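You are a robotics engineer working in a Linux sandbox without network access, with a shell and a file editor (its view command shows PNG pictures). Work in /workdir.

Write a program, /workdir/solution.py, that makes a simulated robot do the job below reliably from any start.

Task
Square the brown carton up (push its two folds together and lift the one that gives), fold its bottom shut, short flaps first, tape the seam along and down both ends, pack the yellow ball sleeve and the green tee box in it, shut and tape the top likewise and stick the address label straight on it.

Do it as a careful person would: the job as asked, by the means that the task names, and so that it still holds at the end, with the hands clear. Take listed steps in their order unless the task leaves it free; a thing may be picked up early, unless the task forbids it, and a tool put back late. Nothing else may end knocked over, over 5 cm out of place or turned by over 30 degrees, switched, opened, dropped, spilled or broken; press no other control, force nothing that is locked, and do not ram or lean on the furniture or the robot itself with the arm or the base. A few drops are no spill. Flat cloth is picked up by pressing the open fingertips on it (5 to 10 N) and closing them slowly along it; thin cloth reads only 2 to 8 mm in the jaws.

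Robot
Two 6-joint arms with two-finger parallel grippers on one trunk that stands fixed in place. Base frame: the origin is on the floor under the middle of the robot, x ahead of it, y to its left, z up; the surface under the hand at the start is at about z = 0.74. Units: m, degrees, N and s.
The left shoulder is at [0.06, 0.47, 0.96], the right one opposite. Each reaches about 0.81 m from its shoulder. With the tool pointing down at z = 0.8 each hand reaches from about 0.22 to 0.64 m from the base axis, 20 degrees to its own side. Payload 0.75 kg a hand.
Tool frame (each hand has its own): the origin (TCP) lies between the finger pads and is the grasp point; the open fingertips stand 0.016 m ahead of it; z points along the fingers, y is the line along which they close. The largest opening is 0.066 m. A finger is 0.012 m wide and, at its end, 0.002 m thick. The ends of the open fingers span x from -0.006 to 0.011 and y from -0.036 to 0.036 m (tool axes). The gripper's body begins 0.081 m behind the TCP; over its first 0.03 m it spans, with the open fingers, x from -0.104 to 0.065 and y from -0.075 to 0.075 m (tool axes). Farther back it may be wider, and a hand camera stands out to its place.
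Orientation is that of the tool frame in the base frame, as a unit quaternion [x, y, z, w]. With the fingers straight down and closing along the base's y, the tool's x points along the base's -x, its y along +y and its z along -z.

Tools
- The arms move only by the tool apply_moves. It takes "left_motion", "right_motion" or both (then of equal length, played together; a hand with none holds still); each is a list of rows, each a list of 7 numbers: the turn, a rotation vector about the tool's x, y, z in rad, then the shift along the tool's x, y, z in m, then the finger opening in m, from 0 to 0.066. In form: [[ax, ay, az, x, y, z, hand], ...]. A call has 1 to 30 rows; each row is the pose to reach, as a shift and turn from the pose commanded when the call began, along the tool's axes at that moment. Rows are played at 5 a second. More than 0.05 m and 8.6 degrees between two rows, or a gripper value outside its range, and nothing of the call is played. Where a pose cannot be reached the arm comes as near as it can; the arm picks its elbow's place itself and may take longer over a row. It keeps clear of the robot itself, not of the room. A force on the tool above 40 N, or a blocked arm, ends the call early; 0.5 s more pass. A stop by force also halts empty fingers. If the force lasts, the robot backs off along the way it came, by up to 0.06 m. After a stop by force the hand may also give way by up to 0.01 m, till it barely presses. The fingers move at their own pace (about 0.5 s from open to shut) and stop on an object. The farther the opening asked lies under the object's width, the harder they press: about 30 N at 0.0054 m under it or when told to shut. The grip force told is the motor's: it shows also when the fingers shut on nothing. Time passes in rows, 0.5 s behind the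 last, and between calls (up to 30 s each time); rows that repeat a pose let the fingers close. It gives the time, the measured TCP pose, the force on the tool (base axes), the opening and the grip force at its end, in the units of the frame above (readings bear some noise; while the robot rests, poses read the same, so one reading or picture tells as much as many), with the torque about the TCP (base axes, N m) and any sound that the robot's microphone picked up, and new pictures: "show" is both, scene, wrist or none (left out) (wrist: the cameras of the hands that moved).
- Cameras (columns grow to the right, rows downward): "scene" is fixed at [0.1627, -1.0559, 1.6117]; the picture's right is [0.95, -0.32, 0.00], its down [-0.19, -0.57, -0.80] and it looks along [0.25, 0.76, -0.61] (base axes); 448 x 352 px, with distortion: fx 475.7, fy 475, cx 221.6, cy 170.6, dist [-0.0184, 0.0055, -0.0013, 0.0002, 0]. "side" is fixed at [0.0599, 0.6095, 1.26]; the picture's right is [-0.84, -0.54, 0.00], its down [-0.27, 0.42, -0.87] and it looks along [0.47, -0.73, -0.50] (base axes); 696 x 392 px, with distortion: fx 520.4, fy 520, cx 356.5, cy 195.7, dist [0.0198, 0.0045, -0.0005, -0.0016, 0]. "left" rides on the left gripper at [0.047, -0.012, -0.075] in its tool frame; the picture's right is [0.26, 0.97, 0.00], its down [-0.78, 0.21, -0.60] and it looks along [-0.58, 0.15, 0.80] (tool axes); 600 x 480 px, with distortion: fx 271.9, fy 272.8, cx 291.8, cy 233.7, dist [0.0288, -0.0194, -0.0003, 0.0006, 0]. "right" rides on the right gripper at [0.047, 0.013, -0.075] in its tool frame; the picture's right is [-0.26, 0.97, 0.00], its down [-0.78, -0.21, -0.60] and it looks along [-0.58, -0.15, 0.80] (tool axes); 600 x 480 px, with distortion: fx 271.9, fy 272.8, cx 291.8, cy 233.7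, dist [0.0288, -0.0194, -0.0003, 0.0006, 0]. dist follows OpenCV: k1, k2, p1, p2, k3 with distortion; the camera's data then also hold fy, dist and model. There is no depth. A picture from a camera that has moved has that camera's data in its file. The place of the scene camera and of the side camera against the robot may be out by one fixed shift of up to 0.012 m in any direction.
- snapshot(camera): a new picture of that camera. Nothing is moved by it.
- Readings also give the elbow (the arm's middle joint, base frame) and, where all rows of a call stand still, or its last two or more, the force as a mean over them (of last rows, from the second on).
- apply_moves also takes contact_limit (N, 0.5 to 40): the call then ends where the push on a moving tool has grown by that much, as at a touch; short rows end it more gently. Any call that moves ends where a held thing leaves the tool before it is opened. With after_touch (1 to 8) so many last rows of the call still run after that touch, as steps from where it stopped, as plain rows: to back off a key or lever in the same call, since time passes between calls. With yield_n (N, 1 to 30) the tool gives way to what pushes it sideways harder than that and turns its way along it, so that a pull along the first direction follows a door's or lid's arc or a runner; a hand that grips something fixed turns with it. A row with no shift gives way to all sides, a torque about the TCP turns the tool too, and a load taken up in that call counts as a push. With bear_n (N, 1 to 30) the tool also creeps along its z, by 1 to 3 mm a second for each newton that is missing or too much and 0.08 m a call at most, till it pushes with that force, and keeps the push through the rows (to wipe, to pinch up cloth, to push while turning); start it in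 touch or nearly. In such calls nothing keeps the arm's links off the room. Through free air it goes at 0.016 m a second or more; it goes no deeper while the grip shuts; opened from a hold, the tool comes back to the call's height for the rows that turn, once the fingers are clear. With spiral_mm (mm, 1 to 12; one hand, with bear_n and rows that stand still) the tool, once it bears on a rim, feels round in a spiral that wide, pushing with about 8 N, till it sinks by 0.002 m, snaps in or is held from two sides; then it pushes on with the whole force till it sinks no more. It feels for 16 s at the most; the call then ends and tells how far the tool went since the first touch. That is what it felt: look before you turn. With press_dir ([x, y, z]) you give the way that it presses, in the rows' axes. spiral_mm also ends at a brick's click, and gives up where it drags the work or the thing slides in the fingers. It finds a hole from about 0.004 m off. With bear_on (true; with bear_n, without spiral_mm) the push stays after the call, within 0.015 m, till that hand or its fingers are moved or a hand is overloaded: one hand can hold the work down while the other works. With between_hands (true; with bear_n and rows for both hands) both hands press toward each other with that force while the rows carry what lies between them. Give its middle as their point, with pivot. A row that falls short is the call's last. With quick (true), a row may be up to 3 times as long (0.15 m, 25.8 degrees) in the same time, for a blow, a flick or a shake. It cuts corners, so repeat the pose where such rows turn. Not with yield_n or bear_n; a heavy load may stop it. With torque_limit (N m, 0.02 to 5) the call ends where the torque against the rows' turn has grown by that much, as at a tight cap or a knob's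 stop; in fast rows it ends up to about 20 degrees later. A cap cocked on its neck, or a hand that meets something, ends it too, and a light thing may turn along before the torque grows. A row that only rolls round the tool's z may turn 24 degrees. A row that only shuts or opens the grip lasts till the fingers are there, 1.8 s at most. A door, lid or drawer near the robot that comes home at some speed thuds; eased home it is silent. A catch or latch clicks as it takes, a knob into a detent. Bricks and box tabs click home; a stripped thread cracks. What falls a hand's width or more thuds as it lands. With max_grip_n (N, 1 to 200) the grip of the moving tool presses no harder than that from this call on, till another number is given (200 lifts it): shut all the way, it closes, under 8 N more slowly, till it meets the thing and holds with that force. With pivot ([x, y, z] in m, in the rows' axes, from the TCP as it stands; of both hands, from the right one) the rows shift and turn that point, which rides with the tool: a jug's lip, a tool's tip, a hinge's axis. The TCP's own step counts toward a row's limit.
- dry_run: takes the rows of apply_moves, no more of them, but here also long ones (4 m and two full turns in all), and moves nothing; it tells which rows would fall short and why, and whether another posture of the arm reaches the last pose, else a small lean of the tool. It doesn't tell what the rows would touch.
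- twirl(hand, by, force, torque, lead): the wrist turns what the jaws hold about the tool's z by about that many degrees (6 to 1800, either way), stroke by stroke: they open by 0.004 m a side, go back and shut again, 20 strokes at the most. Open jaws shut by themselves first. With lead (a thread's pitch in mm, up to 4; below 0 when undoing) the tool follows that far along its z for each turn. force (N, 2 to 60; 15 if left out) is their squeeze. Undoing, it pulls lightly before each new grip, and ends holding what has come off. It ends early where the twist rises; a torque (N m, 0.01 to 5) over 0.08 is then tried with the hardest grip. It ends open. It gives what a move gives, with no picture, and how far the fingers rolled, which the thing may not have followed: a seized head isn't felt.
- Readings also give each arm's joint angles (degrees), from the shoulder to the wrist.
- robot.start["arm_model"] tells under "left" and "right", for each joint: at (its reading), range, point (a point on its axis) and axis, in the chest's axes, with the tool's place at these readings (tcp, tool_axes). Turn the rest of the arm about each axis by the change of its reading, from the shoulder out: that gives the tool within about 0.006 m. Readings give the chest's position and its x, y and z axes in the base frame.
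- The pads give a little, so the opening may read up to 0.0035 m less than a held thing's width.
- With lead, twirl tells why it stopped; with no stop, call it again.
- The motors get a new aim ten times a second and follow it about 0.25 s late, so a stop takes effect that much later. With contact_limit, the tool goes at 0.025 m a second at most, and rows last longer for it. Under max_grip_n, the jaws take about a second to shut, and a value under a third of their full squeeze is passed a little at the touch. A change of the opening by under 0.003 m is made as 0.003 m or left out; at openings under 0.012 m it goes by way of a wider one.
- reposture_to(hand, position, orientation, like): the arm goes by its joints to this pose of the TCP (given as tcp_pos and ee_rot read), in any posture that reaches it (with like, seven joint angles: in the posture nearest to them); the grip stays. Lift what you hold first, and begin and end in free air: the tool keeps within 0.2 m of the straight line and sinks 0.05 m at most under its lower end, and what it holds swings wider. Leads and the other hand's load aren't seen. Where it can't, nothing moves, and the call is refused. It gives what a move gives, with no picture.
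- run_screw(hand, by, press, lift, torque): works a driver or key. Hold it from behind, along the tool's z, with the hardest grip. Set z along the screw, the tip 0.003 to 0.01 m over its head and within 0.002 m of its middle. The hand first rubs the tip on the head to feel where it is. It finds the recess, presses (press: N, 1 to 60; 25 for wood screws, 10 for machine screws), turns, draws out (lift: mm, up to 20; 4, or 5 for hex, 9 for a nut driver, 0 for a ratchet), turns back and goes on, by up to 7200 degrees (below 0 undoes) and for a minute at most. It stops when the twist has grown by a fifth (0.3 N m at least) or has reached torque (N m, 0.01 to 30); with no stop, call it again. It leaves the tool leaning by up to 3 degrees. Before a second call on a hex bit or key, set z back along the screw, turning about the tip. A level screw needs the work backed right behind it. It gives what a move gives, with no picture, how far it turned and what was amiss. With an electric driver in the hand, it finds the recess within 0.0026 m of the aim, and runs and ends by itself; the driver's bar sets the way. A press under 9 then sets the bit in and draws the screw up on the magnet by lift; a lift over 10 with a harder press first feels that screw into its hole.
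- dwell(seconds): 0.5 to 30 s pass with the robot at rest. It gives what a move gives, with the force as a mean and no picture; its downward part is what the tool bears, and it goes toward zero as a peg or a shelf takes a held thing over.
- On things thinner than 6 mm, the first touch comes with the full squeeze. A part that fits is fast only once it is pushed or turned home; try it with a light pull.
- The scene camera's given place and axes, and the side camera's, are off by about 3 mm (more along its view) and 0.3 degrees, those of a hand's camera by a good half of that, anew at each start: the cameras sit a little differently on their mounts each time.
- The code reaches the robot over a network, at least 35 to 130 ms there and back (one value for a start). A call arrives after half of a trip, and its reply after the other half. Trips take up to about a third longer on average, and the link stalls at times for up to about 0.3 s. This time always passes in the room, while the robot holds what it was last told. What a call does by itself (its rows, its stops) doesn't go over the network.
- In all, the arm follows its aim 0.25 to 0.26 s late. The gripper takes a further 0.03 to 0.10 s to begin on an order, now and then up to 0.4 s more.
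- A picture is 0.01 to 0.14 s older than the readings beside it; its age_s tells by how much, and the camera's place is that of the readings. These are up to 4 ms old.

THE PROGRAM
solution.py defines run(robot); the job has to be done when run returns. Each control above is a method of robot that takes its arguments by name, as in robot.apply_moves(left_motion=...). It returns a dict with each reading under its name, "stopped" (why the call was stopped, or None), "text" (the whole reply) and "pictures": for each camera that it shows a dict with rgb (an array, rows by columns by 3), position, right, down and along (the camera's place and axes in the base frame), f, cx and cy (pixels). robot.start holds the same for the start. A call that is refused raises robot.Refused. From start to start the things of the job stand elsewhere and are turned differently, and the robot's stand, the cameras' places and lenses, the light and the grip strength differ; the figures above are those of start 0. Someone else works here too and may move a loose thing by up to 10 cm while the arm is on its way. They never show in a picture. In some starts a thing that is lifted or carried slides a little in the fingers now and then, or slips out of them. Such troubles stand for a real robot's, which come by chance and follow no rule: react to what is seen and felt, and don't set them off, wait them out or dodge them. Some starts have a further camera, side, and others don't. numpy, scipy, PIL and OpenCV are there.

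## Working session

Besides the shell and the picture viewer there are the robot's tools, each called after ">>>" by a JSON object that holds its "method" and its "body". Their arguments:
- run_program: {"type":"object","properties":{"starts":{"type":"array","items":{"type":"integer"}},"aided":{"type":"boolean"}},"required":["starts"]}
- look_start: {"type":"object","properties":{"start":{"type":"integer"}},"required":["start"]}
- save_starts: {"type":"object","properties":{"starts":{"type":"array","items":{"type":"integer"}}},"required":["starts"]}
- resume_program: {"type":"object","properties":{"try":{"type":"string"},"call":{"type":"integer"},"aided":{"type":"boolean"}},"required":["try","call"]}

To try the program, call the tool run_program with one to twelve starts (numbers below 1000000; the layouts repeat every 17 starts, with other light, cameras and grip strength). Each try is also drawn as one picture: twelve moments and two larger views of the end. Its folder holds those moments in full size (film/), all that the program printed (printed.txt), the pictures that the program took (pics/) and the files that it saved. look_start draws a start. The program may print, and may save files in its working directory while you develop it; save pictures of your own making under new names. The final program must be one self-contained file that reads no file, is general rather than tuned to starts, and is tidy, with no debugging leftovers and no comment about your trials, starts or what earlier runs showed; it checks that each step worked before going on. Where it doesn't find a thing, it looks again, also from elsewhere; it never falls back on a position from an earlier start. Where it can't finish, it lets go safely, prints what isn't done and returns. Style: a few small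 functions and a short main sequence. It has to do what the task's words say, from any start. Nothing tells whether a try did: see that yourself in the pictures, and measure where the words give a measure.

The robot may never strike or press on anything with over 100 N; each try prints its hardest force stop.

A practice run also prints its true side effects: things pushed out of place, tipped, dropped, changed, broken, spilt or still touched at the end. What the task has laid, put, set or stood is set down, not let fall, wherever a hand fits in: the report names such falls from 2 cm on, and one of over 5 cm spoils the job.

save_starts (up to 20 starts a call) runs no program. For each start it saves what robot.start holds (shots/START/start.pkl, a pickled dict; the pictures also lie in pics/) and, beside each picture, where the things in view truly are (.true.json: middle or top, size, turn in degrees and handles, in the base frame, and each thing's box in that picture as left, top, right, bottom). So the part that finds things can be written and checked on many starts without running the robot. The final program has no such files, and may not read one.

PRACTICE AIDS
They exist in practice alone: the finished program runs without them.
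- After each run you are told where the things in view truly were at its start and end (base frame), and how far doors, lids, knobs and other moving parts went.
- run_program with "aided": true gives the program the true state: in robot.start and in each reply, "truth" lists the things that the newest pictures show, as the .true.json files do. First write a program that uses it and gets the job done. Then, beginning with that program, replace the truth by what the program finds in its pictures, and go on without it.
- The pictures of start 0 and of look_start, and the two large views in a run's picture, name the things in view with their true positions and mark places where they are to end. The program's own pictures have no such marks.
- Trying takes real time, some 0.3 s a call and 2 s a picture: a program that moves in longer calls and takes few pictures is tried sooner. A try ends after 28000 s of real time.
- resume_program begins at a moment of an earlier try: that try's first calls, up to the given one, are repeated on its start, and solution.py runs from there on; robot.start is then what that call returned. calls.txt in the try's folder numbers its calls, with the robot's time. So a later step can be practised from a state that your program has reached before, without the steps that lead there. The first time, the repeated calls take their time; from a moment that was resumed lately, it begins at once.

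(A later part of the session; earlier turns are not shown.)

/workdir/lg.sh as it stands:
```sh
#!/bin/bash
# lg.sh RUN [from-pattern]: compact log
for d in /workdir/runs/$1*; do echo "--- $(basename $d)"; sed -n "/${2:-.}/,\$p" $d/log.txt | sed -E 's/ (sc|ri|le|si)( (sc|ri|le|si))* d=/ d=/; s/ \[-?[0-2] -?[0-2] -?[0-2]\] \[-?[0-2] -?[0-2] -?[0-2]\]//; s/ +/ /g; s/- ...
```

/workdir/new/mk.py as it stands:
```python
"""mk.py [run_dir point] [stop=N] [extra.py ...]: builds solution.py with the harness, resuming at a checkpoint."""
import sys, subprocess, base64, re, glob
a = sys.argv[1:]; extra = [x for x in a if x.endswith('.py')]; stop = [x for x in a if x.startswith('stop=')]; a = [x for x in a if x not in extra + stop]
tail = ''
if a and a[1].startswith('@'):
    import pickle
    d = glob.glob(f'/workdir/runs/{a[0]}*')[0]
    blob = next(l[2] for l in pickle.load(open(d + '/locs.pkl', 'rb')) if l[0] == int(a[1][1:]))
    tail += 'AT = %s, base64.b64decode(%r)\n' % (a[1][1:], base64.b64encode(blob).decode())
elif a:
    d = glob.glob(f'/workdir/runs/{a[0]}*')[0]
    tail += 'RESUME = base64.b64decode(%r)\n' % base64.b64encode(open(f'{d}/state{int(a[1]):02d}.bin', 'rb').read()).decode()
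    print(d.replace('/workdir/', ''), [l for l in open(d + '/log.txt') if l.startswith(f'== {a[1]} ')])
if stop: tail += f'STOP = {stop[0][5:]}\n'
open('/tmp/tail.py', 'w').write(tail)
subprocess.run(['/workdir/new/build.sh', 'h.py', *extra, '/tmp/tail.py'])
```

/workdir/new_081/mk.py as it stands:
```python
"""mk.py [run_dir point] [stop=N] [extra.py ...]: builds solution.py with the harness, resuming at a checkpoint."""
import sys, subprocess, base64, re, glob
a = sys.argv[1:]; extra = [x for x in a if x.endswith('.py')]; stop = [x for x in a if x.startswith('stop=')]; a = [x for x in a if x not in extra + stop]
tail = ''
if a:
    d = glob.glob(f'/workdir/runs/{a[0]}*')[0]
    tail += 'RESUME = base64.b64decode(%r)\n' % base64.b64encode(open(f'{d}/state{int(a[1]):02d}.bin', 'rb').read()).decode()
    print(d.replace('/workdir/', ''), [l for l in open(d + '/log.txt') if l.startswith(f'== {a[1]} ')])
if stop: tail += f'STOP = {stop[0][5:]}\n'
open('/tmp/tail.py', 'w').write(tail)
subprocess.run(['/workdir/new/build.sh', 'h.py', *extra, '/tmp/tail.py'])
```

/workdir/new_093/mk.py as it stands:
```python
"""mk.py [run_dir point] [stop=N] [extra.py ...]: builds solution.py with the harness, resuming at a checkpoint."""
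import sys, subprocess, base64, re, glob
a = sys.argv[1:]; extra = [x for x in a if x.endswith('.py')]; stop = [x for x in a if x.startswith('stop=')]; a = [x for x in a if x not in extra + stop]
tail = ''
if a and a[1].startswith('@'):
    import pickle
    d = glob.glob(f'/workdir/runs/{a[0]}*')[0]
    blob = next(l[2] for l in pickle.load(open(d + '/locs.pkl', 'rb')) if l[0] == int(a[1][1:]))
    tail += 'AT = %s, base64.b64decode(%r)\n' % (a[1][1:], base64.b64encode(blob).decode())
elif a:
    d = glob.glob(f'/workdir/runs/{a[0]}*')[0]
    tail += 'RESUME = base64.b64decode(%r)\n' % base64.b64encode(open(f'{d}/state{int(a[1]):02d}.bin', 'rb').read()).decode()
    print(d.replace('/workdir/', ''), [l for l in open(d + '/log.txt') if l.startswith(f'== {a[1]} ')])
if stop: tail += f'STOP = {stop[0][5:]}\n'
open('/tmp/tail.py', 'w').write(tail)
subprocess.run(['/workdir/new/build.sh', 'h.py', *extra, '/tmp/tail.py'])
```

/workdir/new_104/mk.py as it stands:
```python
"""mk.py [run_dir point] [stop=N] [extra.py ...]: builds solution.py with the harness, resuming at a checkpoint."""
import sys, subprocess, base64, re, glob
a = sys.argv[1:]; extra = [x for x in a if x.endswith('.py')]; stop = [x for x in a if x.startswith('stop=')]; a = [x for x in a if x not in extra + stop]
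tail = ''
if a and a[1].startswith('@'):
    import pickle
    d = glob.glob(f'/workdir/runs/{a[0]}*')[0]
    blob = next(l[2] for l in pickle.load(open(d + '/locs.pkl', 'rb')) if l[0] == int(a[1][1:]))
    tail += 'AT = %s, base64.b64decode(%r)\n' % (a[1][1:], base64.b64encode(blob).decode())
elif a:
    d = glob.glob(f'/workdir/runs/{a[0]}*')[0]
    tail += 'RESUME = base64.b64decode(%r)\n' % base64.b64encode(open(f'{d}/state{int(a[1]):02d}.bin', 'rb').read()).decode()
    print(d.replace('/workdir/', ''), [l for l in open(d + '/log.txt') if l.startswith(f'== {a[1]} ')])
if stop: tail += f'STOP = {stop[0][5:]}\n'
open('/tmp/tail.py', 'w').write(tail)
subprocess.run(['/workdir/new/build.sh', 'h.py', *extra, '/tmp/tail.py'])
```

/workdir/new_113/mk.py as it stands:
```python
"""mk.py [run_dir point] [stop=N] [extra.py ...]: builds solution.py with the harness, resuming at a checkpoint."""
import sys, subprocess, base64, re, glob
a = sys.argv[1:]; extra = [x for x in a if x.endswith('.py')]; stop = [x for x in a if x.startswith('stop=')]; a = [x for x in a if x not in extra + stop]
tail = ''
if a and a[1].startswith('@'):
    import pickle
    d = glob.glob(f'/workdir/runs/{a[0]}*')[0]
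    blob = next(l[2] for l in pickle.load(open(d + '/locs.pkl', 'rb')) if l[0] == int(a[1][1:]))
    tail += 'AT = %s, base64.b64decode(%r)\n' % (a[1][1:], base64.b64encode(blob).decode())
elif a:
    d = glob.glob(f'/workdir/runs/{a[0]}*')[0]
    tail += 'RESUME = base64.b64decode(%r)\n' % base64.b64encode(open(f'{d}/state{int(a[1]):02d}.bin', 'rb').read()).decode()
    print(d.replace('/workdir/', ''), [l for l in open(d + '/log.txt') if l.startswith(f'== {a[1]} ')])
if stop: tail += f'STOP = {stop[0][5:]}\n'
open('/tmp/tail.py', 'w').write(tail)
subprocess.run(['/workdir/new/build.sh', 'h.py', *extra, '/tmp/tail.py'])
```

```bash
cd /workdir/new; python3 mk.py; rm -rf ../new_116; cp -r ../new ../new_116
```

```text
(no output)
```

>>> {"method": "run_program", "body": {"starts": [77,83,89,90,94,97,100,101], "aided": true}}

```text
start 77: the program ran to its end; ended at 1466 s after 1191 calls; force stops 0; side effects: none; picture: runs/117_start77/film.png
truly, at the start (base frame, m): brown carton middle [0.431, -0.163, 0.742], turned -44.0 degrees; yellow ball sleeve middle [0.385, 0.072, 0.763], turned 43.0 degrees; brown carton inside top [0.4, -0.196, 0.818], turned -44.0 degrees; green tee box middle [0.45, 0.198, 0.755], turned -152.0 degrees; address label middle [0.536, 0.065, 0.815], turned -113.0 degrees; brown carton left bottom flap middle [0.35, -0.204, 0.748], turned to 0.0 degrees (shut 90.0, open 0.0); brown carton front bottom flap middle [0.369, -0.228, 0.742], turned to 0.0 degrees (shut 90.0, open 0.0); brown carton left wall middle [0.409, -0.143, 0.748], turned to 2.0 degrees (shut 90.0, open 0.0); brown carton back bottom flap middle [0.478, -0.331, 0.751], turned to 0.0 degrees (shut 90.0, open 0.0); brown carton left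 top flap middle [0.467, -0.081, 0.748], turned to 0.0 degrees (shut 90.0, open 0.0); label feeder middle [0.568, 0.051, 0.777], turned -113.0 degrees; brown carton back wall middle [0.539, -0.267, 0.751], turned to 178.0 degrees (shut 90.0, open 0.0); brown carton front top flap middle [0.492, -0.099, 0.742], turned to 0.0 degrees (shut 90.0, open 0.0); brown carton right bottom flap middle [0.503, -0.349, 0.744], turned to -0.0 degrees (shut 90.0, open 0.0); brown carton back top flap middle [0.6, -0.202, 0.751], turned to 0.0 degrees (shut 90.0, open 0.0); red tape gun middle [0.469, -0.508, 0.769], turned 18.0 degrees
truly, at the end (base frame, m): brown carton middle [0.448, -0.05, 0.792], turned -90.0 degrees; address label middle [0.333, -0.051, 0.845], turned -179.0 degrees; brown carton right top flap middle [0.371, -0.118, 0.839], turned to 89.7 degrees (shut 90.0, open 0.0); brown carton left top flap middle [0.371, 0.019, 0.839], turned to 90.7 degrees (shut 90.0, open 0.0); brown carton back top flap middle [0.332, -0.049, 0.843], turned to 90.0 degrees (shut 90.0, open 0.0); brown carton right wall middle [0.371, -0.156, 0.792], turned to 90.1 degrees (shut 90.0, open 0.0); brown carton left wall middle [0.371, 0.057, 0.792], turned to 90.1 degrees (shut 90.0, open 0.0); brown carton front top flap middle [0.41, -0.05, 0.843], turned to 90.0 degrees (shut 90.0, open 0.0); brown carton back wall middle [0.294, -0.049, 0.792], turned to 89.9 degrees (shut 90.0, open 0.0); label feeder middle [0.568, 0.051, 0.777], turned -113.0 degrees; red tape gun middle [0.465, -0.504, 0.769], turned 19.0 degrees
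truly, parts that move: brown carton left bottom flap turns from 90 (shut) to 0 (open) degrees: 0 at the start, -8.4 to 101.7 on the way, 89.7 at the end; brown carton front bottom flap turns from 90 (shut) to 0 (open) degrees: 0 at the start, -0.7 to 90.3 on the way, 89.9 at the end; brown carton left wall turns from 90 (shut) to 0 (open) degrees: 2 at the start, 2 to 134.6 on the way, 90.1 at the end; brown carton back bottom flap turns from 90 (shut) to 0 (open) degrees: 0 at the start, -2.4 to 90.3 on the way, 89.9 at the end; brown carton left top flap turns from 90 (shut) to 0 (open) degrees: 0 at the start, -3.5 to 172 on the way, 90.7 at the end; brown carton back wall turns from 90 (shut) to 0 (open) degrees: 178 at the start, 45.4 to 178 on the way, 89.9 at the end; brown carton front top flap turns from 90 (shut) to 0 (open) degrees: 0 at the start, -10 to 90.3 on the way, 90 at the end; brown carton right bottom flap turns from 90 (shut) to 0 (open) degrees: -0 at the start, -0.1 to 172 on the way, 89.8 at the end

start 83: the program ran to its end; ended at 1526 s after 1232 calls; force stops 0; side effects: none; picture: runs/117_start83/film.png
truly, at the start (base frame, m): brown carton middle [0.524, -0.236, 0.742], turned -68.0 degrees; yellow ball sleeve middle [0.484, 0.138, 0.763], turned -47.0 degrees; brown carton inside top [0.483, -0.253, 0.818], turned -68.0 degrees; green tee box middle [0.446, -0.011, 0.755], turned 65.0 degrees; address label middle [0.628, 0.06, 0.815], turned -93.0 degrees; brown carton left bottom flap middle [0.434, -0.24, 0.748], turned to 0.0 degrees (shut 90.0, open 0.0); brown carton front bottom flap middle [0.442, -0.27, 0.742], turned to 0.0 degrees (shut 90.0, open 0.0); brown carton left wall middle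 [0.512, -0.208, 0.748], turned to 2.0 degrees (shut 90.0, open 0.0); brown carton left top flap middle [0.591, -0.176, 0.748], turned to 0.0 degrees (shut 90.0, open 0.0); brown carton back bottom flap middle [0.499, -0.408, 0.751], turned to 0.0 degrees (shut 90.0, open 0.0); brown carton front top flap middle [0.606, -0.202, 0.742], turned to 0.0 degrees (shut 90.0, open 0.0); brown carton back wall middle [0.581, -0.374, 0.751], turned to 178.0 degrees (shut 90.0, open 0.0); brown carton right bottom flap middle [0.514, -0.435, 0.744], turned to -0.0 degrees (shut 90.0, open 0.0); label feeder middle [0.664, 0.058, 0.777], turned -93.0 degrees; brown carton right wall middle [0.593, -0.402, 0.744], turned to 2.0 degrees (shut 90.0, open 0.0); brown carton back top flap middle [0.663, -0.341, 0.751], turned to 0.0 degrees (shut 90.0, open 0.0)
truly, at the end (base frame, m): brown carton middle [0.525, -0.036, 0.792], turned -91.0 degrees; address label middle [0.409, -0.035, 0.845], turned -179.0 degrees; brown carton right top flap middle [0.447, -0.104, 0.839], turned to 90.0 degrees (shut 90.0, open 0.0); brown carton left top flap middle [0.449, 0.034, 0.838], turned to 91.2 degrees (shut 90.0, open 0.0); brown carton back top flap middle [0.41, -0.034, 0.843], turned to 90.3 degrees (shut 90.0, open 0.0); brown carton right wall middle [0.447, -0.142, 0.792], turned to 90.0 degrees (shut 90.0, open 0.0); brown carton left wall middle [0.45, 0.072, 0.792], turned to 90.0 degrees (shut 90.0, open 0.0); brown carton front top flap middle [0.487, -0.036, 0.843], turned to 90.2 degrees (shut 90.0, open 0.0); brown carton back wall middle [0.371, -0.034, 0.792], turned to 90.0 degrees (shut 90.0, open 0.0); brown carton back bottom flap middle [0.41, -0.034, 0.742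], turned to 90.0 degrees (shut 90.0, open 0.0); label feeder middle [0.664, 0.058, 0.777], turned -93.0 degrees
truly, parts that move: brown carton left bottom flap turns from 90 (shut) to 0 (open) degrees: 0 at the start, -4 to 100.2 on the way, 89.7 at the end; brown carton front bottom flap turns from 90 (shut) to 0 (open) degrees: 0 at the start, -0.2 to 90.3 on the way, 89.8 at the end; brown carton left wall turns from 90 (shut) to 0 (open) degrees: 2 at the start, 2 to 133.8 on the way, 90 at the end; brown carton left top flap turns from 90 (shut) to 0 (open) degrees: 0 at the start, 0 to 172 on the way, 91.2 at the end; brown carton back bottom flap turns from 90 (shut) to 0 (open) degrees: 0 at the start, -2.3 to 90.3 on the way, 90 at the end; brown carton front top flap turns from 90 (shut) to 0 (open) degrees: 0 at the start, -4.8 to 90.3 on the way, 90.2 at the end; brown carton back wall turns from 90 (shut) to 0 (open) degrees: 178 at the start, 46.2 to 178 on the way, 90 at the end; brown carton right bottom flap turns from 90 (shut) to 0 (open) degrees: -0 at the start, -0 to 172 on the way, 89.7 at the end

start 89: the program ran to its end; ended at 1645 s after 1331 calls; force stops 0; side effects: none; picture: runs/117_start89/film.png
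truly, at the start (base frame, m): brown carton middle [0.461, -0.156, 0.742], turned -123.0 degrees; yellow ball sleeve middle [0.33, 0.104, 0.763], turned 106.0 degrees; brown carton inside top [0.424, -0.131, 0.818], turned -123.0 degrees; green tee box middle [0.466, 0.112, 0.755], turned 16.0 degrees; address label middle [0.589, 0.095, 0.815], turned -63.0 degrees; brown carton back wall middle [0.379, -0.281, 0.751], turned to 178.0 degrees (shut 90.0, open 0.0); brown carton left bottom flap middle [0.406, -0.084, 0.748], turned to 0.0 degrees (shut 90.0, open 0.0); brown carton right wall middle [0.362, -0.307, 0.744], turned to 2.0 degrees (shut 90.0, open 0.0); brown carton back top flap middle [0.453, -0.33, 0.751], turned to 0.0 degrees (shut 90.0, open 0.0); brown carton back bottom flap middle [0.305, -0.233, 0.751], turned to 0.0 degrees (shut 90.0, open 0.0); brown carton front bottom flap middle [0.386, -0.107, 0.742], turned to 0.0 degrees (shut 90.0, open 0.0); brown carton right top flap middle [0.434, -0.353, 0.744], turned to -0.0 degrees (shut 90.0, open 0.0); brown carton right bottom flap middle [0.291, -0.26, 0.744], turned to -0.0 degrees (shut 90.0, open 0.0); brown carton left wall middle [0.477, -0.131, 0.748], turned to 2.0 degrees (shut 90.0, open 0.0); brown carton front top flap middle [0.535, -0.204, 0.742], turned to 0.0 degrees (shut 90.0, open 0.0); brown carton left top flap middle [0.548, -0.177, 0.748], turned to 0.0 degrees (shut 90.0, open 0.0)
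truly, at the end (base frame, m): brown carton middle [0.482, -0.042, 0.792], turned -88.0 degrees; address label middle [0.366, -0.047, 0.845], turned -178.0 degrees; brown carton right top flap middle [0.408, -0.112, 0.839], turned to 90.0 degrees (shut 90.0, open 0.0); brown carton left top flap middle [0.403, 0.025, 0.837], turned to 92.7 degrees (shut 90.0, open 0.0); brown carton back top flap middle [0.367, -0.045, 0.843], turned to 90.3 degrees (shut 90.0, open 0.0); brown carton right wall middle [0.409, -0.151, 0.792], turned to 90.0 degrees (shut 90.0, open 0.0); brown carton left wall middle [0.402, 0.063, 0.792], turned to 90.0 degrees (shut 90.0, open 0.0); brown carton front top flap middle [0.444, -0.043, 0.843], turned to 90.2 degrees (shut 90.0, open 0.0); brown carton back wall middle [0.329, -0.046, 0.792], turned to 90.0 degrees (shut 90.0, open 0.0); brown carton back bottom flap middle [0.367, -0.045, 0.742], turned to 90.0 degrees (shut 90.0, open 0.0); label feeder middle [0.621, 0.111, 0.777], turned -63.0 degrees
truly, parts that move: brown carton back wall turns from 90 (shut) to 0 (open) degrees: 178 at the start, 45.5 to 178 on the way, 90 at the end; brown carton left bottom flap turns from 90 (shut) to 0 (open) degrees: 0 at the start, -1.5 to 99.1 on the way, 89.7 at the end; brown carton right wall turns from 90 (shut) to 0 (open) degrees: 2 at the start, 2 to 134.5 on the way, 90 at the end; brown carton back top flap turns from 90 (shut) to 0 (open) degrees: 0 at the start, -1.3 to 90.3 on the way, 90.3 at the end; brown carton back bottom flap turns from 90 (shut) to 0 (open) degrees: 0 at the start, -2.6 to 90.3 on the way, 90 at the end; brown carton front bottom flap turns from 90 (shut) to 0 (open) degrees: 0 at the start, -0.9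 to 90.3 on the way, 90 at the end; brown carton right top flap turns from 90 (shut) to 0 (open) degrees: -0 at the start, -0.7 to 98.8 on the way, 90 at the end; brown carton right bottom flap turns from 90 (shut) to 0 (open) degrees: -0 at the start, -0 to 172 on the way, 89.7 at the end

start 90: the program ran to its end; ended at 1533 s after 1225 calls; force stops 0; side effects: none; picture: runs/117_start90/film.png
truly, at the start (base frame, m): brown carton middle [0.482, -0.173, 0.742], turned -90.0 degrees; yellow ball sleeve middle [0.285, 0.143, 0.763], turned -111.0 degrees; brown carton inside top [0.437, -0.173, 0.818], turned -90.0 degrees; green tee box middle [0.378, 0.068, 0.755], turned 93.0 degrees; address label middle [0.489, 0.018, 0.815], turned -87.0 degrees; brown carton left bottom flap middle [0.397, -0.143, 0.748], turned to 0.0 degrees (shut 90.0, open 0.0); brown carton front bottom flap middle [0.393, -0.174, 0.742], turned to 0.0 degrees (shut 90.0, open 0.0); brown carton back bottom flap middle [0.394, -0.324, 0.751], turned to 0.0 degrees (shut 90.0, open 0.0); brown carton left wall middle [0.482, -0.143, 0.748], turned to 2.0 degrees (shut 90.0, open 0.0); brown carton right bottom flap middle [0.398, -0.354, 0.744], turned to -0.0 degrees (shut 90.0, open 0.0); brown carton back wall middle [0.483, -0.323, 0.751], turned to 178.0 degrees (shut 90.0, open 0.0); brown carton right wall middle [0.483, -0.353, 0.744], turned to 2.0 degrees (shut 90.0, open 0.0); brown carton left top flap middle [0.567, -0.142, 0.748], turned to 0.0 degrees (shut 90.0, open 0.0); brown carton front top flap middle [0.571, -0.172, 0.742], turned to 0.0 degrees (shut 90.0, open 0.0); brown carton back top flap middle [0.572, -0.322, 0.751],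 turned to 0.0 degrees (shut 90.0, open 0.0); label feeder middle [0.524, 0.019, 0.777], turned -87.0 degrees
truly, at the end (base frame, m): brown carton middle [0.433, -0.13, 0.792], turned -90.0 degrees; address label middle [0.489, 0.018, 0.815], turned -87.0 degrees; brown carton left top flap middle [0.356, -0.061, 0.835], turned to 95.8 degrees (shut 90.0, open 0.0); brown carton right top flap middle [0.356, -0.199, 0.839], turned to 90.0 degrees (shut 90.0, open 0.0); brown carton back top flap middle [0.318, -0.13, 0.843], turned to 90.3 degrees (shut 90.0, open 0.0); brown carton left wall middle [0.357, -0.023, 0.792], turned to 90.0 degrees (shut 90.0, open 0.0); brown carton right wall middle [0.356, -0.237, 0.792], turned to 90.0 degrees (shut 90.0, open 0.0); brown carton front top flap middle [0.395, -0.13, 0.843], turned to 90.3 degrees (shut 90.0, open 0.0); brown carton back wall middle [0.279, -0.13, 0.792], turned to 90.0 degrees (shut 90.0, open 0.0); label feeder middle [0.524, 0.019, 0.777], turned -87.0 degrees
truly, parts that move: brown carton left bottom flap turns from 90 (shut) to 0 (open) degrees: 0 at the start, -3.6 to 97.4 on the way, 89.7 at the end; brown carton front bottom flap turns from 90 (shut) to 0 (open) degrees: 0 at the start, 0 to 90.3 on the way, 89.9 at the end; brown carton back bottom flap turns from 90 (shut) to 0 (open) degrees: 0 at the start, -2.2 to 90.3 on the way, 90 at the end; brown carton left wall turns from 90 (shut) to 0 (open) degrees: 2 at the start, 2 to 135 on the way, 90 at the end; brown carton right bottom flap turns from 90 (shut) to 0 (open) degrees: -0 at the start, -0.1 to 172 on the way, 89.7 at the end; brown carton back wall turns from 90 (shut) to 0 (open) degrees: 178 at the start, 45 to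 178 on the way, 90 at the end; brown carton right wall turns from 90 (shut) to 0 (open) degrees: 2 at the start, 2 to 135 on the way, 90 at the end; brown carton left top flap turns from 90 (shut) to 0 (open) degrees: 0 at the start, 0 to 172 on the way, 95.8 at the end

start 94: the program ran to its end; ended at 1617 s after 1255 calls; force stops 0; side effects: none; picture: runs/117_start94/film.png
truly, at the start (base frame, m): brown carton middle [0.431, -0.163, 0.742], turned -44.0 degrees; yellow ball sleeve middle [0.385, 0.072, 0.763], turned 43.0 degrees; brown carton inside top [0.4, -0.196, 0.818], turned -44.0 degrees; green tee box middle [0.45, 0.198, 0.755], turned -152.0 degrees; address label middle [0.536, 0.065, 0.815], turned -113.0 degrees; brown carton back bottom flap middle [0.478, -0.331, 0.751], turned to 0.0 degrees (shut 90.0, open 0.0); brown carton front bottom flap middle [0.369, -0.228, 0.742], turned to 0.0 degrees (shut 90.0, open 0.0); brown carton left bottom flap middle [0.35, -0.204, 0.748], turned to 0.0 degrees (shut 90.0, open 0.0); brown carton right bottom flap middle [0.503, -0.349, 0.744], turned to -0.0 degrees (shut 90.0, open 0.0); brown carton back wall middle [0.539, -0.267, 0.751], turned to 178.0 degrees (shut 90.0, open 0.0); brown carton left wall middle [0.409, -0.143, 0.748], turned to 2.0 degrees (shut 90.0, open 0.0); red tape gun middle [0.469, -0.508, 0.769], turned 18.0 degrees; brown carton back top flap middle [0.6, -0.202, 0.751], turned to 0.0 degrees (shut 90.0, open 0.0); label feeder middle [0.568, 0.051, 0.777], turned -113.0 degrees; brown carton left top flap middle [0.467, -0.081, 0.748], turned to 0.0 degrees (shut 90.0, open 0.0); brown carton front top flap middle [0.492, -0.099,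 0.742], turned to 0.0 degrees (shut 90.0, open 0.0)
truly, at the end (base frame, m): brown carton middle [0.442, -0.048, 0.792], turned -90.0 degrees; address label middle [0.327, -0.05, 0.845], turned -179.0 degrees; brown carton right top flap middle [0.365, -0.116, 0.839], turned to 90.0 degrees (shut 90.0, open 0.0); brown carton left top flap middle [0.366, 0.021, 0.838], turned to 91.1 degrees (shut 90.0, open 0.0); brown carton back top flap middle [0.327, -0.047, 0.843], turned to 90.3 degrees (shut 90.0, open 0.0); brown carton right wall middle [0.365, -0.154, 0.792], turned to 90.0 degrees (shut 90.0, open 0.0); brown carton left wall middle [0.366, 0.059, 0.792], turned to 90.0 degrees (shut 90.0, open 0.0); brown carton front top flap middle [0.404, -0.048, 0.843], turned to 90.3 degrees (shut 90.0, open 0.0); brown carton back wall middle [0.289, -0.047, 0.792], turned to 90.0 degrees (shut 90.0, open 0.0); brown carton back bottom flap middle [0.327, -0.047, 0.742], turned to 90.0 degrees (shut 90.0, open 0.0); brown carton front bottom flap middle [0.404, -0.048, 0.742], turned to 90.0 degrees (shut 90.0, open 0.0); label feeder middle [0.568, 0.051, 0.777], turned -113.0 degrees; red tape gun middle [0.471, -0.505, 0.769], turned 19.0 degrees
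truly, parts that move: brown carton back bottom flap turns from 90 (shut) to 0 (open) degrees: 0 at the start, -2.7 to 90.3 on the way, 90 at the end; brown carton front bottom flap turns from 90 (shut) to 0 (open) degrees: 0 at the start, -0.8 to 90.3 on the way, 90 at the end; brown carton left bottom flap turns from 90 (shut) to 0 (open) degrees: 0 at the start, -6.4 to 98.9 on the way, 89.7 at the end; brown carton right bottom flap turns from 90 (shut) to 0 (open) degrees: -0 at the start, -0.1 to 172 on the way, 89.7 at the end; brown carton back wall turns from 90 (shut) to 0 (open) degrees: 178 at the start, 45 to 178 on the way, 90 at the end; brown carton left wall turns from 90 (shut) to 0 (open) degrees: 2 at the start, 2 to 135 on the way, 90 at the end; brown carton back top flap turns from 90 (shut) to 0 (open) degrees: 0 at the start, -1.3 to 90.3 on the way, 90.3 at the end; brown carton left top flap turns from 90 (shut) to 0 (open) degrees: 0 at the start, -0.5 to 172 on the way, 91.1 at the end

start 97: the program ran to its end; ended at 1502 s after 1194 calls; force stops 0; side effects: none; picture: runs/117_start97/film.png
truly, at the start (base frame, m): brown carton middle [0.48, -0.175, 0.742], turned -90.0 degrees; yellow ball sleeve middle [0.369, 0.038, 0.763], turned -115.0 degrees; brown carton inside top [0.435, -0.175, 0.818], turned -90.0 degrees; green tee box middle [0.491, 0.074, 0.755], turned -166.0 degrees; address label middle [0.601, 0.08, 0.815], turned -90.0 degrees; brown carton left bottom flap middle [0.395, -0.145, 0.748], turned to 0.0 degrees (shut 90.0, open 0.0); brown carton front bottom flap middle [0.391, -0.175, 0.742], turned to 0.0 degrees (shut 90.0, open 0.0); brown carton left wall middle [0.48, -0.145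, 0.748], turned to 2.0 degrees (shut 90.0, open 0.0); label feeder middle [0.636, 0.08, 0.777], turned -90.0 degrees; brown carton back bottom flap middle [0.391, -0.325, 0.751], turned to 0.0 degrees (shut 90.0, open 0.0); brown carton left top flap middle [0.565, -0.145, 0.748], turned to 0.0 degrees (shut 90.0, open 0.0); brown carton right bottom flap middle [0.395, -0.355, 0.744], turned to -0.0 degrees (shut 90.0, open 0.0); brown carton back wall middle [0.48, -0.325, 0.751], turned to 178.0 degrees (shut 90.0, open 0.0); brown carton front top flap middle [0.569, -0.175, 0.742], turned to 0.0 degrees (shut 90.0, open 0.0); brown carton right wall middle [0.48, -0.355, 0.744], turned to 2.0 degrees (shut 90.0, open 0.0); brown carton back top flap middle [0.569, -0.325, 0.751], turned to 0.0 degrees (shut 90.0, open 0.0)
truly, at the end (base frame, m): brown carton middle [0.487, -0.038, 0.793], turned -89.0 degrees; address label middle [0.37, -0.041, 0.845], turned -177.0 degrees; brown carton right top flap middle [0.411, -0.108, 0.84], turned to 90.0 degrees (shut 90.0, open 0.0); brown carton left top flap middle [0.408, 0.029, 0.839], turned to 91.1 degrees (shut 90.0, open 0.0); brown carton back top flap middle [0.371, -0.04, 0.843], turned to 90.3 degrees (shut 90.0, open 0.0); brown carton right wall middle [0.412, -0.146, 0.793], turned to 90.0 degrees (shut 90.0, open 0.0); brown carton left wall middle [0.407, 0.067, 0.793], turned to 90.0 degrees (shut 90.0, open 0.0); brown carton front top flap middle [0.448, -0.039, 0.844], turned to 90.2 degrees (shut 90.0, open 0.0); brown carton back wall middle [0.333, -0.041, 0.792], turned to 90.0 degrees (shut 90.0, open 0.0); brown carton back bottom flap middle [0.371, -0.04, 0.742], turned to 89.6 degrees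 (shut 90.0, open 0.0); brown carton front bottom flap middle [0.449, -0.039, 0.742], turned to 89.6 degrees (shut 90.0, open 0.0); label feeder middle [0.636, 0.08, 0.777], turned -90.0 degrees
truly, parts that move: brown carton left bottom flap turns from 90 (shut) to 0 (open) degrees: 0 at the start, -3.3 to 98.5 on the way, 89.6 at the end; brown carton front bottom flap turns from 90 (shut) to 0 (open) degrees: 0 at the start, -0.9 to 90.3 on the way, 89.6 at the end; brown carton left wall turns from 90 (shut) to 0 (open) degrees: 2 at the start, 2 to 134.9 on the way, 90 at the end; brown carton back bottom flap turns from 90 (shut) to 0 (open) degrees: 0 at the start, -2.1 to 90.3 on the way, 89.6 at the end; brown carton left top flap turns from 90 (shut) to 0 (open) degrees: 0 at the start, 0 to 172 on the way, 91.1 at the end; brown carton right bottom flap turns from 90 (shut) to 0 (open) degrees: -0 at the start, -0 to 172 on the way, 89.6 at the end; brown carton back wall turns from 90 (shut) to 0 (open) degrees: 178 at the start, 45.1 to 178 on the way, 90 at the end; brown carton front top flap turns from 90 (shut) to 0 (open) degrees: 0 at the start, -4.9 to 90.3 on the way, 90.2 at the end

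start 100: the program ran to its end; ended at 576 s after 428 calls; force stops 0; side effects: mail carton back top is still touched; picture: runs/117_start100/film.png
truly, at the start (base frame, m): yellow ball sleeve middle [0.484, 0.138, 0.763], turned -47.0 degrees; brown carton inside top [0.483, -0.253, 0.818], turned -68.0 degrees; green tee box middle [0.446, -0.011, 0.755], turned 65.0 degrees; address label middle [0.628, 0.06, 0.815], turned -93.0 degrees; brown carton left bottom flap middle [0.434, -0.24, 0.748], turned to 0.0 degrees (shut 90.0, open 0.0); brown carton front bottom flap middle [0.442, -0.27, 0.742], turned to 0.0 degrees (shut 90.0, open 0.0); brown carton left wall middle [0.512, -0.208, 0.748], turned to 2.0 degrees (shut 90.0, open 0.0); brown carton back bottom flap middle [0.499, -0.408, 0.751], turned to 0.0 degrees (shut 90.0, open 0.0); brown carton left top flap middle [0.591, -0.176, 0.748], turned to 0.0 degrees (shut 90.0, open 0.0); brown carton front top flap middle [0.606, -0.202, 0.742], turned to 0.0 degrees (shut 90.0, open 0.0); brown carton right bottom flap middle [0.514, -0.435, 0.744], turned to -0.0 degrees (shut 90.0, open 0.0); brown carton back wall middle [0.581, -0.375, 0.751], turned to 178.0 degrees (shut 90.0, open 0.0); brown carton right wall middle [0.592, -0.403, 0.744], turned to 2.0 degrees (shut 90.0, open 0.0)
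truly, at the end (base frame, m): brown carton middle [0.239, -0.047, 0.128], turned -101.0 degrees; yellow ball sleeve middle [0.6, 0.307, 0.763], turned 1.0 degrees; green tee box middle [0.57, 0.221, 0.755], turned 179.0 degrees; address label middle [0.628, 0.06, 0.815], turned -93.0 degrees; red tape gun middle [0.562, -0.633, 0.769], turned 0.0 degrees
truly, parts that move: brown carton left bottom flap turns from 90 (shut) to 0 (open) degrees: 0 at the start, 0 to 0 on the way, -0 at the end; brown carton front bottom flap turns from 90 (shut) to 0 (open) degrees: 0 at the start, 0 to 1.1 on the way, 1.1 at the end; brown carton left wall turns from 90 (shut) to 0 (open) degrees: 2 at the start, 2 to 99.7 on the way, 29.7 at the end; brown carton back bottom flap turns from 90 (shut) to 0 (open) degrees: 0 at the start, -10.8 to 0.1 on the way, -1 at the end; brown carton left top flap turns from 90 (shut) to 0 (open) degrees: 0 at the start, -1.7 to 0 on the way, -1.2 at the end; brown carton front top flap turns from 90 (shut) to 0 (open) degrees: 0 at the start, 0 to 2.4 on the way, 2.4 at the end; brown carton right bottom flap turns from 90 (shut) to 0 (open) degrees: -0 at the start, -0 to 1.9 on the way, 1.9 at the end; brown carton back wall turns from 90 (shut) to 0 (open) degrees: 178 at the start, 80.3 to 178 on the way, 150.3 at the end

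start 101: the program ran to its end; ended at 961 s after 754 calls; force stops 0; side effects: mail carton front bottom is still touched; picture: runs/117_start101/film.png
truly, at the start (base frame, m): brown carton middle [0.383, -0.335, 0.742], turned -61.0 degrees; yellow ball sleeve middle [0.389, 0.079, 0.763], turned -120.0 degrees; brown carton inside top [0.344, -0.357, 0.818], turned -61.0 degrees; green tee box middle [0.513, -0.139, 0.755], turned 81.0 degrees; address label middle [0.604, -0.1, 0.815], turned -81.0 degrees; brown carton back wall middle [0.456, -0.466, 0.751], turned to 178.0 degrees (shut 90.0, open 0.0); brown carton back bottom flap middle [0.378, -0.509, 0.751], turned to 0.0 degrees (shut 90.0, open 0.0); brown carton right wall middle [0.47, -0.493, 0.744], turned to 2.0 degrees (shut 90.0, open 0.0); brown carton right bottom flap middle [0.396, -0.534, 0.744], turned to -0.0 degrees (shut 90.0, open 0.0); brown carton front bottom flap middle [0.305, -0.378, 0.742], turned to 0.0 degrees (shut 90.0, open 0.0); brown carton left wall middle [0.369, -0.309, 0.748], turned to 2.0 degrees (shut 90.0, open 0.0); brown carton left bottom flap middle [0.294, -0.35, 0.748], turned to 0.0 degrees (shut 90.0, open 0.0); brown carton back top flap middle [0.533, -0.424, 0.751], turned to 0.0 degrees (shut 90.0, open 0.0); brown carton front top flap middle [0.461, -0.292, 0.742], turned to 0.0 degrees (shut 90.0, open 0.0); brown carton left top flap middle [0.443, -0.268, 0.748], turned to 0.0 degrees (shut 90.0, open 0.0); red tape gun middle [0.474, -0.674, 0.769], turned -13.0 degrees
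truly, at the end (base frame, m): brown carton middle [0.473, -0.04, 0.866], turned 88.0 degrees; yellow ball sleeve middle [0.546, 0.25, 0.763], turned 0.0 degrees; brown carton inside top [0.396, -0.038, 0.911], turned 88.0 degrees; green tee box middle [0.546, 0.159, 0.755], turned 90.0 degrees; address label middle [0.604, -0.1, 0.815], turned -81.0 degrees; brown carton right bottom flap middle [0.398, 0.031, 0.91], turned to 95.2 degrees (shut 90.0, open 0.0); brown carton right wall middle [0.399, 0.069, 0.866], turned to 90.2 degrees (shut 90.0, open 0.0); brown carton back bottom flap middle [0.357, -0.037, 0.917], turned to 90.2 degrees (shut 90.0, open 0.0); brown carton front bottom flap middle [0.435, -0.039, 0.917], turned to 90.2 degrees (shut 90.0, open 0.0); brown carton back wall middle [0.319, -0.036, 0.866], turned to 89.8 degrees (shut 90.0, open 0.0); brown carton left bottom flap middle [0.394, -0.107, 0.913], turned to 89.9 degrees (shut 90.0, open 0.0); brown carton right top flap middle [0.399, 0.069, 0.782], turned to -0.0 degrees (shut 90.0, open 0.0); brown carton back top flap middle [0.32, -0.036, 0.778], turned to 0.4 degrees (shut 90.0, open 0.0); brown carton front top flap middle [0.472, -0.04, 0.778], turned to 0.8 degrees (shut 90.0, open 0.0); brown carton left wall middle [0.393, -0.145, 0.866], turned to 90.2 degrees (shut 90.0, open 0.0); brown carton left top flap middle [0.393, -0.145, 0.782], turned to -0.0 degrees (shut 90.0, open 0.0)
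truly, parts that move: brown carton back wall turns from 90 (shut) to 0 (open) degrees: 178 at the start, 46.7 to 178 on the way, 89.8 at the end; brown carton back bottom flap turns from 90 (shut) to 0 (open) degrees: 0 at the start, -2.3 to 90.3 on the way, 90.2 at the end; brown carton right wall turns from 90 (shut) to 0 (open) degrees: 2 at the start, 2 to 133.3 on the way, 90.2 at the end; brown carton right bottom flap turns from 90 (shut) to 0 (open) degrees: -0 at the start, -0.2 to 172 on the way, 95.2 at the end; brown carton front bottom flap turns from 90 (shut) to 0 (open) degrees: 0 at the start, -1.1 to 90.3 on the way, 90.2 at the end; brown carton left wall turns from 90 (shut) to 0 (open) degrees: 2 at the start, 2 to 133.3 on the way, 90.2 at the end; brown carton left bottom flap turns from 90 (shut) to 0 (open) degrees: 0 at the start, -1.4 to 102.8 on the way, 89.9 at the end; brown carton back top flap turns from 90 (shut) to 0 (open) degrees: 0 at the start, -2 to 1.4 on the way, 0.4 at the end
```

```bash
cd /workdir; for s in 77 83 89 94 97; do echo $s; grep -E "^DONE|^FAILED|Beginning" runs/117_start$s/log.txt | cut -c1-150; done; W=200 ./lg.sh 117_start90 '== 3[3-9]' | tail -42 | grep -v "^ why"
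```

```text
77
DONE #1185 t=1465 cpu=179
83
DONE #1227 t=1524 cpu=160
89
Beginning a step anew, as a move ended early (stopped in row 8 (right hand): the held thing left the tool; the commanded pose is now the measured one)
Beginning a step anew, as the tape has gaps.
Beginning a step anew, as a move ended early (stopped in row 7 (right hand): the held thing left the tool; the commanded pose is now the measured one)
DONE #1323 t=1644 cpu=188
94
Beginning a step anew, as a move ended early (stopped in row 6 (right hand): the held thing left the tool; the commanded pose is now the measured one)
DONE #1249 t=1616 cpu=175
97
DONE #1188 t=1501 cpu=168
--- 117_start90
== 33 stick the label on #1127 t=1452 cpu=196
== 34 slide #1128 t=1454 cpu=196
 l slide/drag cost inf None False
Beginning a step anew, as the left hand has no room for its work.
 #1141 see label_carton 0.87 d=3 [352 -127] 90 sk 90 err [-4 1 2] 0 w90 t 96 90 90 90
 l slide/drag cost inf None False
Beginning a step anew, as the left hand has no room for its work.
 #1156 see label_carton 0.88 d=1 [353 -128] 90 sk 90 err [-4 1 2] 0 w90 t 96 90 90 90
 l slide/drag cost inf None False
Beginning a step anew, as the left hand has no room for its work.
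 #1171 see label_carton 0.87 d=1 [352 -127] 90 sk 89 err [-4 1 2] 0 w90 t 96 90 90 90
 l slide/drag cost inf None False
Beginning a step anew, as the left hand has no room for its work.
 #1186 see label_carton 0.87 d=0 [352 -127] 90 sk 90 err [-4 2 2] 0 w90 t 96 90 90 90
 l slide/drag cost inf None False
Beginning a step anew, as the left hand has no room for its work.
 #1201 see label_carton 0.87 d=0 [353 -127] 90 sk 90 err [-4 1 2] 0 w90 t 96 90 90 90
 l slide/drag cost inf None False
Beginning a step anew, as the left hand has no room for its work.
 #1216 see label_carton 0.88 d=0 [352 -128] 90 sk 90 err [-4 1 2] 0 w90 t 96 90 90 90
 l slide/drag cost inf None False
FAILED #1220 <run_path>.Failed: the left hand has no room for its work

end w90 t 96 90 90 90
```

```bash
cd /workdir; W=170 ./lg.sh 117_start100 '== 4' | head -40;  W=170 ./lg.sh 117_start101 '== 12' | head -50
```

```text
--- 117_start100
== 4 square #152 t=228 cpu=68
 #160 see slide/drag 0.99 d=4 [559 -306] 112 sk 2 err [6 0 0] 0 w2
 r slide/drag cost 0.17 (0 0 0 135) [ 18 42 71 1 68 -117]
 #162 press r slide/drag [0 0 0] [-6. -2. 12.]
 #169 see slide/drag 0.98 d=33 [503 -257] 111 sk 2 err [6 1 0] -1 w2
 #176 see slide/drag 0.95 d=2 [504 -258] 111 sk 2 err [6 0 0] -1 w2
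 r slide/drag cost 0.16 (0 0 0 135) [ 26 36 82 1 63 -110]
 #178 press r slide/drag [0 0 0] [-5. -2. 12.]
 #185 see slide/drag 0.98 d=9 [457 -175] 111 sk 2 err [5 0 0] 0 w2
 #193 see slide/drag 0.98 d=2 [457 -176] 111 sk 2 err [6 -1 0] 0 w2
 l slide/drag cost 0.71 (0.14 0.03 30 -45) [54 44 72 -5 36 14]
 #203 see slide/drag 0.98 d=1 [458 -175] 111 sk 2 err [7 0 0] 0 w2
 r slide/drag cost 0.04 (0.14 0.03 0 45) [ 20 38 78 1 65 -26]
 #205 press l slide/drag [0 0 1] [-5. 5. 12.]
 #206 press r slide/drag [0 0 1] [-4. -1. 17.]
 #214 see slide/drag 0.96 d=7 [424 -121] 89 sk 2 err [6 2 0] -1 w2
 #220 see square/push_folds 0.99 d=1 [424 -122] 89 sk 2 err [6 1 0] -1 w2
 l square/push_folds cost 0.08 (0 0 1) [ 32 37 98 72 41 -22]
 #229 see square/push_folds 0.97 d=1 [424 -122] 89 sk 2 err [6 0 0] -1 w2
 r square/push_folds cost 0.16 () [ 3 23 119 54 51 -127]
 #231 press l square/push_folds [0 0 1] [-7. 8. 12.]
 #232 press r square/push_folds [0 0 0] [-6. -3. 11.]
 #255 LOST square/overbend [0.33, 0.26, 0.28, 0.12] sc ri le si err [-33 -59 0] -1 w46
 l square/overbend cost 0.09 () [ 41 30 71 34 60 -62]
Beginning a step anew, as the is not to be seen.
 #266 see 0.26 0.35 0.43 0.97 d=76 [463 -40] 90 sk 46 err [5 2 0] 0 w46
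 why: 16 of 20 options have postures
 why: 0.08 (35 -20 -1) body furniture1 3 front -6
 why: 0.09 (22 -10 -1) body furniture1 -10 front -6
 #278 see square/carry 0.98 d=2 [464 -38] 90 sk 46 err [6 3 0] 0 w46
 r square/carry cost 2.83 (35 -20 -1) [ 72 13 133 77 -40 62]
 #281 grasp r square/carry w=3.4 f=18
 #291 see square/push_folds 0.28 0.6 0.6 0.62 d=56 [0 0 -2] [1 0 3] [374 -97] 88 sk 36 err [23 11 -17] -4 w36
 #297 see square/push_folds 0.59 0.6 0.35 0.61 d=18 [372 -101] 92 sk 35 err [17 8 -17] 0 w36
 #303 see square/push_folds 0.62 0.61 0.6 0.61 d=5 [371 -104] 92 sk 35 err [15 5 -17] 0 w36
 l square/push_folds cost 0.08 (0 0 1) [ 37 30 113 86 34 -33]
 #307 travel/repose heard: thud
 #314 LOST square/push_folds [0.06, 0.0, 0.0, 0.0] sc ri le si err [129 4 614] 13 w-
 r square/push_folds cost 0.18 () [ 12 4 121 47 58 -108]
--- 117_start101
== 12 put_back tape gun #571 t=761 cpu=103
 r put_back/put_down cost 0.99 () [-37 6 128 45 21 -58]
 #586 shows tape_strip/taped 1.00
 #591 shows tape_strip/taped 1.00
== 13 turn #594 t=793 cpu=104
 #602 see turn/squeeze 0.96 d=5 [398 -34] 92 sk 91 err [5 2 0] 0 w90 b 90 95 90 90
 l turn/squeeze cost 0.37 (-15 62 -1) [ 33 40 59 33 75 -110]
 #610 see turn/squeeze 0.98 d=0 [398 -34] 92 sk 91 err [5 1 0] 0 w90 b 90 95 90 90
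 r turn/squeeze cost 0.28 (0 62 -1) [ 51 0 116 -2 37 11]
 #617 see squeeze/strayed 0.97 d=1 [399 -34] 92 sk 91 err [5 2 0] 0 w90 b 90 95 90 90
 #634 see tape/turn 0.94 d=8 [348 -5] 179 sk 90 err [3 2 0] 0 w90 b 90 95 90 90
 #640 see turn/squeeze 0.94 d=1 [348 -4] 179 sk 90 err [3 2 0] 0 w90 b 90 95 90 90
 l turn/squeeze cost 0.34 (0 62 -1) [ 36 52 32 30 100 -96]
 #648 see turn/squeeze 0.98 d=1 [347 -4] 179 sk 90 err [2 2 0] 0 w90 b 90 95 90 90
 r turn/squeeze cost 0.29 (0 62 -1) [ 70 3 112 -17 42 43]
 #655 see squeeze/strayed 0.96 d=2 [347 -5] 179 sk 90 err [3 2 0] 0 w90 b 90 95 90 90
 #671 see tape/turn 0.95 d=9 [398 -36] -92 sk 90 err [4 2 0] 0 w90 b 90 95 90 90
== 14 hold_shut #672 t=870 cpu=119
 #678 see hold_shut/on_flaps 0.92 d=1 [398 -35] 88 sk 91 err [4 2 0] 0 w90 b 90 95 90 90
 l hold_shut/on_flaps cost 0.34 (45 -1) [ 40 22 87 48 51 -76]
 #680 press l hold_shut/press_flaps [0 0 1] [ 0. 4. 16.]
 #683 press l hold_shut/press_flaps [0 0 1] [ 0. -2. 12.]
== 15 tape_strip tape gun #684 t=881 cpu=119
 #691 see tape_strip/take_gun tape gun 0.93 d=6 [475 -670] -11 err [4 0 0] 1 tilt 0
 r tape_strip/take_gun cost 0.45 (34 0) [-32 10 104 1 67 -15]
 #695 grasp r tape_strip/take_gun w=21.7 f=33
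 #697 press l tape/tape_strip [0 0 -1] [ 1. -1. 12.]
 #700 move/play heard: thud
 #700 STOP upend/travel stopped in row 9 (right hand): the held thing left the tool; the commanded pose is now the measured one
 r tape_strip/upend cost 1.48 ([504 -358 1045]) [ 22 -7 115 -41 30 -121]
Beginning a step anew, as a move ended early (stopped in row 9 (right hand): the held thing left the tool; the commanded pose is now the measured one).
 #708 see tape tape gun 0.2 0.28 0.69 0.19 0.21 0.29 0.7 0.25 d=327 [571 -418] 91 
 why: 39 of 42 options have postures
 why: 0.05 (0 1 0) body furniture2 -65 front tape gun -11 front furniture2 -68
 why: 0.05 (0 1 1) body furniture2 -65 front tape gun -10 front furniture2 -68
 r put_back/lead cost inf None False
Beginning a step anew, as the right hand has no room for its work.
 #717 see tape tape gun 0.62 0.61 0.6 0.48 0.92 d=190 [556 -428] 111 
 why: 24 of 42 options have postures
 why: 0.04 (0 -1 2) body furniture2 -55 front tape gun -9 front furniture2 -61
 why: 0.06 (15 -1 2) body tape gun -2 body furniture2 -47 front tape gun -13 front furniture2 -55
 r put_back/lead cost inf None False
Beginning a step anew, as the right hand has no room for its work.
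 #725 see tape tape gun 0.93 d=0 [555 -429] 111 
 why: 24 of 42 options have postures
 why: 0.04 (0 -1 2) body furniture2 -55 front tape gun -9 front furniture2 -61
 why: 0.06 (15 -1 2) body tape gun -2 body furniture2 -47 front tape gun -13 front furniture2 -55
 r put_back/lead cost inf None False
Beginning a step anew, as the right hand has no room for its work.
```

```bash
cd /workdir; grep -h "edges" runs/117_start101/log.txt | cut -c1-120; ls runs/117_start101/pics | grep png | tail -12 | tr '\n' ' '; ls runs/117_start100/pics | grep png | awk -F_ '$1>=224 && $1<=320' | tr '\n' ' '; sed -n '/^class Calibration/,$p' new/d_things.py | sed -n '22,200p'
```

```text
edges 0.254 0.303 clutter ['[558 -648 798 869 -54 1018]'] [0.01, 0.94, 0.17, 1.0, 0.21, 0.99, 0.04, 0.98, 0.14, 1.0, 0.3
763_right.png 764_side.png 770_scene.png 771_right.png 772_side.png 778_scene.png 779_right.png 780_side.png 782_scene.png 783_right.png 784_left.png 785_side.png 224_scene.png 225_right.png 226_left.png 227_side.png 236_scene.png 237_right.png 238_left.png 239_side.png 242_scene.png 243_right.png 244_left.png 245_side.png 251_scene.png 252_right.png 253_left.png 254_side.png 279_scene.png 280_right.png 281_left.png 282_side.png 290_scene.png 291_right.png 292_left.png 293_side.png 302_scene.png 303_right.png 304_left.png 305_side.png 315_scene.png 316_right.png 317_left.png 318_side.png 
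    def roughly(self):
        """Make the views agree on their features."""
        for scale in (40, 28, 20, 14, 10, 7, 5, 3, 2, 1.5, 1, 1):
            self.x = solve(lambda x: self.matches.misses(self.views(x)), self.x, self.spread, scale)
        if len(self.matches.places(self.views(self.x))) < 300:
            raise Failed("the pictures have too little in common to calibrate the arms")
        return self.views(self.x)

    def finely(self, things):
        """Make them agree also on the outlines of things that lie on the table, and hand the result to the rig."""
        def scene(x):
            slid = zip(things, np.split(x[len(self.x):], len(things)))
            return self.views(x), [thing.varied(shift) for thing, shift in slid]

        spread = np.r_[self.spread, np.tile(SLIDING, len(things))]
        x, _ = fit(scene, np.r_[self.x, np.zeros(len(spread) - len(self.x))], spread, [], (6, 4, 3), self.matches.misses)
        views, chains, mounts = self.views(x), self.chains(x), self.mounts(x)
        for arm in chains:
            arm.chain = arm.calibrated = chains[arm]
        for camera in mounts:
            camera.mount = mounts[camera]
        return views


def balance(camera, views):
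    """Learn in which tint a camera shows the table."""
    top, own = grid(np.arange(0.36, 0.7, 0.01), np.arange(-0.6, 0.3, 0.01)), [v for v in views if v.camera is camera]
    tints = np.vstack([sample(view.tint, view.project(top))[view.sees(top)] for view in own])
    cast = np.median(tints[tints[:, 2] >= np.median(tints[:, 2])], 0)
    camera.white = camera.white + cast
    for view in own:
        view.tint -= cast


def anywhere(views, thing):
    """Find a thing, wherever on the table it lies."""
    thing = thing.placed(pose(MID_TABLE, thing.T[:3, :3]))
    sight(views, [thing], [], (0.35, 0.8, np.pi), slack=0)
    return thing


def table_edge(views, lines):
    """Of lines of points at the table's height, the one that all the views show as an edge."""
    def sharpness(view):
        pixels, brightness = view.project(lines), view.tint[..., 2]
        out = unit(np.gradient(pixels, axis=1) @ [[0, -1], [1, 0]] + 1e-9)
        near, far = (np.abs(sample(brightness, pixels + k * out) - sample(brightness, pixels - k * out)) for k in (1.5, 5))
        return (np.minimum(near, np.minimum(far, 0.08)) * view.sees(lines)).sum(1)

    return lines[np.argmax(sum(map(sharpness, views)))]


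def table_corner(views, things):
    """Where the table's near edge and its left end meet."""
    views = [view.without([box for thing in things for box in thing.boxes()]) for view in views]
    x, y, _ = np.array([thing.T[:3, 3] for thing in things]).T
    xs, ys = np.arange(0.2, x.min(), 0.002), np.arange(y.max() + 0.04, 0.9, 0.002)
    near = table_edge(views, np.array([grid([x], np.arange(-0.5, 0.25, 0.01)) for x in xs]))[0, 0]
    return near, table_edge(views, np.array([grid(near + np.arange(0.02, 0.4, 0.01), [y]) for y in ys]))[0, 1]


def clutter(points):
    """A box, turned and leaning as they do, round the features that stand over the table."""
    points = points[np.all((points > [0.5, -0.8, 0.83]) & (points < [1.1, 0.6, 1.15]), 1)]
    _, cell, counts = np.unique(np.round(points / 0.02), axis=0, return_inverse=True, return_counts=True)
    solid = points[counts[cell.ravel()] >= 4]
    if len(solid) < 100:
        return UNSEEN[1:]
    R = axes(np.linalg.eigh(np.cov(solid.T))[1][:, 0], y=Z)
    feet = solid - (solid[:, 2:] - TABLE) * R[:, 1] / R[2, 1]
    low, high = np.percentile(np.vstack([solid, feet]) @ R, [0.5, 99.5], axis=0)
    return carried(pose(R=R), [block(low - [0.04, 0, 0.005], high + [0.04, 0.04, 0.005])])


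def look_round(rig):
    """Calibrate the arms and the cameras, and find the things, the table's edges and what else stands about."""
    rig.furniture = FURNITURE + UNSEEN
    calibration = Calibration(rig, survey(rig))
    views = calibration.roughly()
    for camera in rig.cameras:
        balance(camera, views)
    things = [anywhere(views, thing) for thing in (
        Carton(), Cuboid("ball sleeve", YELLOW, 0.135, 0.046, 0.046), Cuboid("tee box", GREEN, 0.095, 0.05, 0.03))]
    views = calibration.finely(things)
    things = [anywhere(views, thing) for thing in [*things, label_feeder(), Gun()]]
    rig.carton, rig.sleeve, rig.tees, rig.feeder, rig.gun = rig.things = things
    if rig.carton.T[1, 0] < 0:
        rig.carton.T = swung(rig.carton.T, rot(Z, 180))
    rig.near_edge, rig.left_end = table_corner(views, things)
    rig.furniture = FURNITURE + clutter(calibration.matches.places(views))
```

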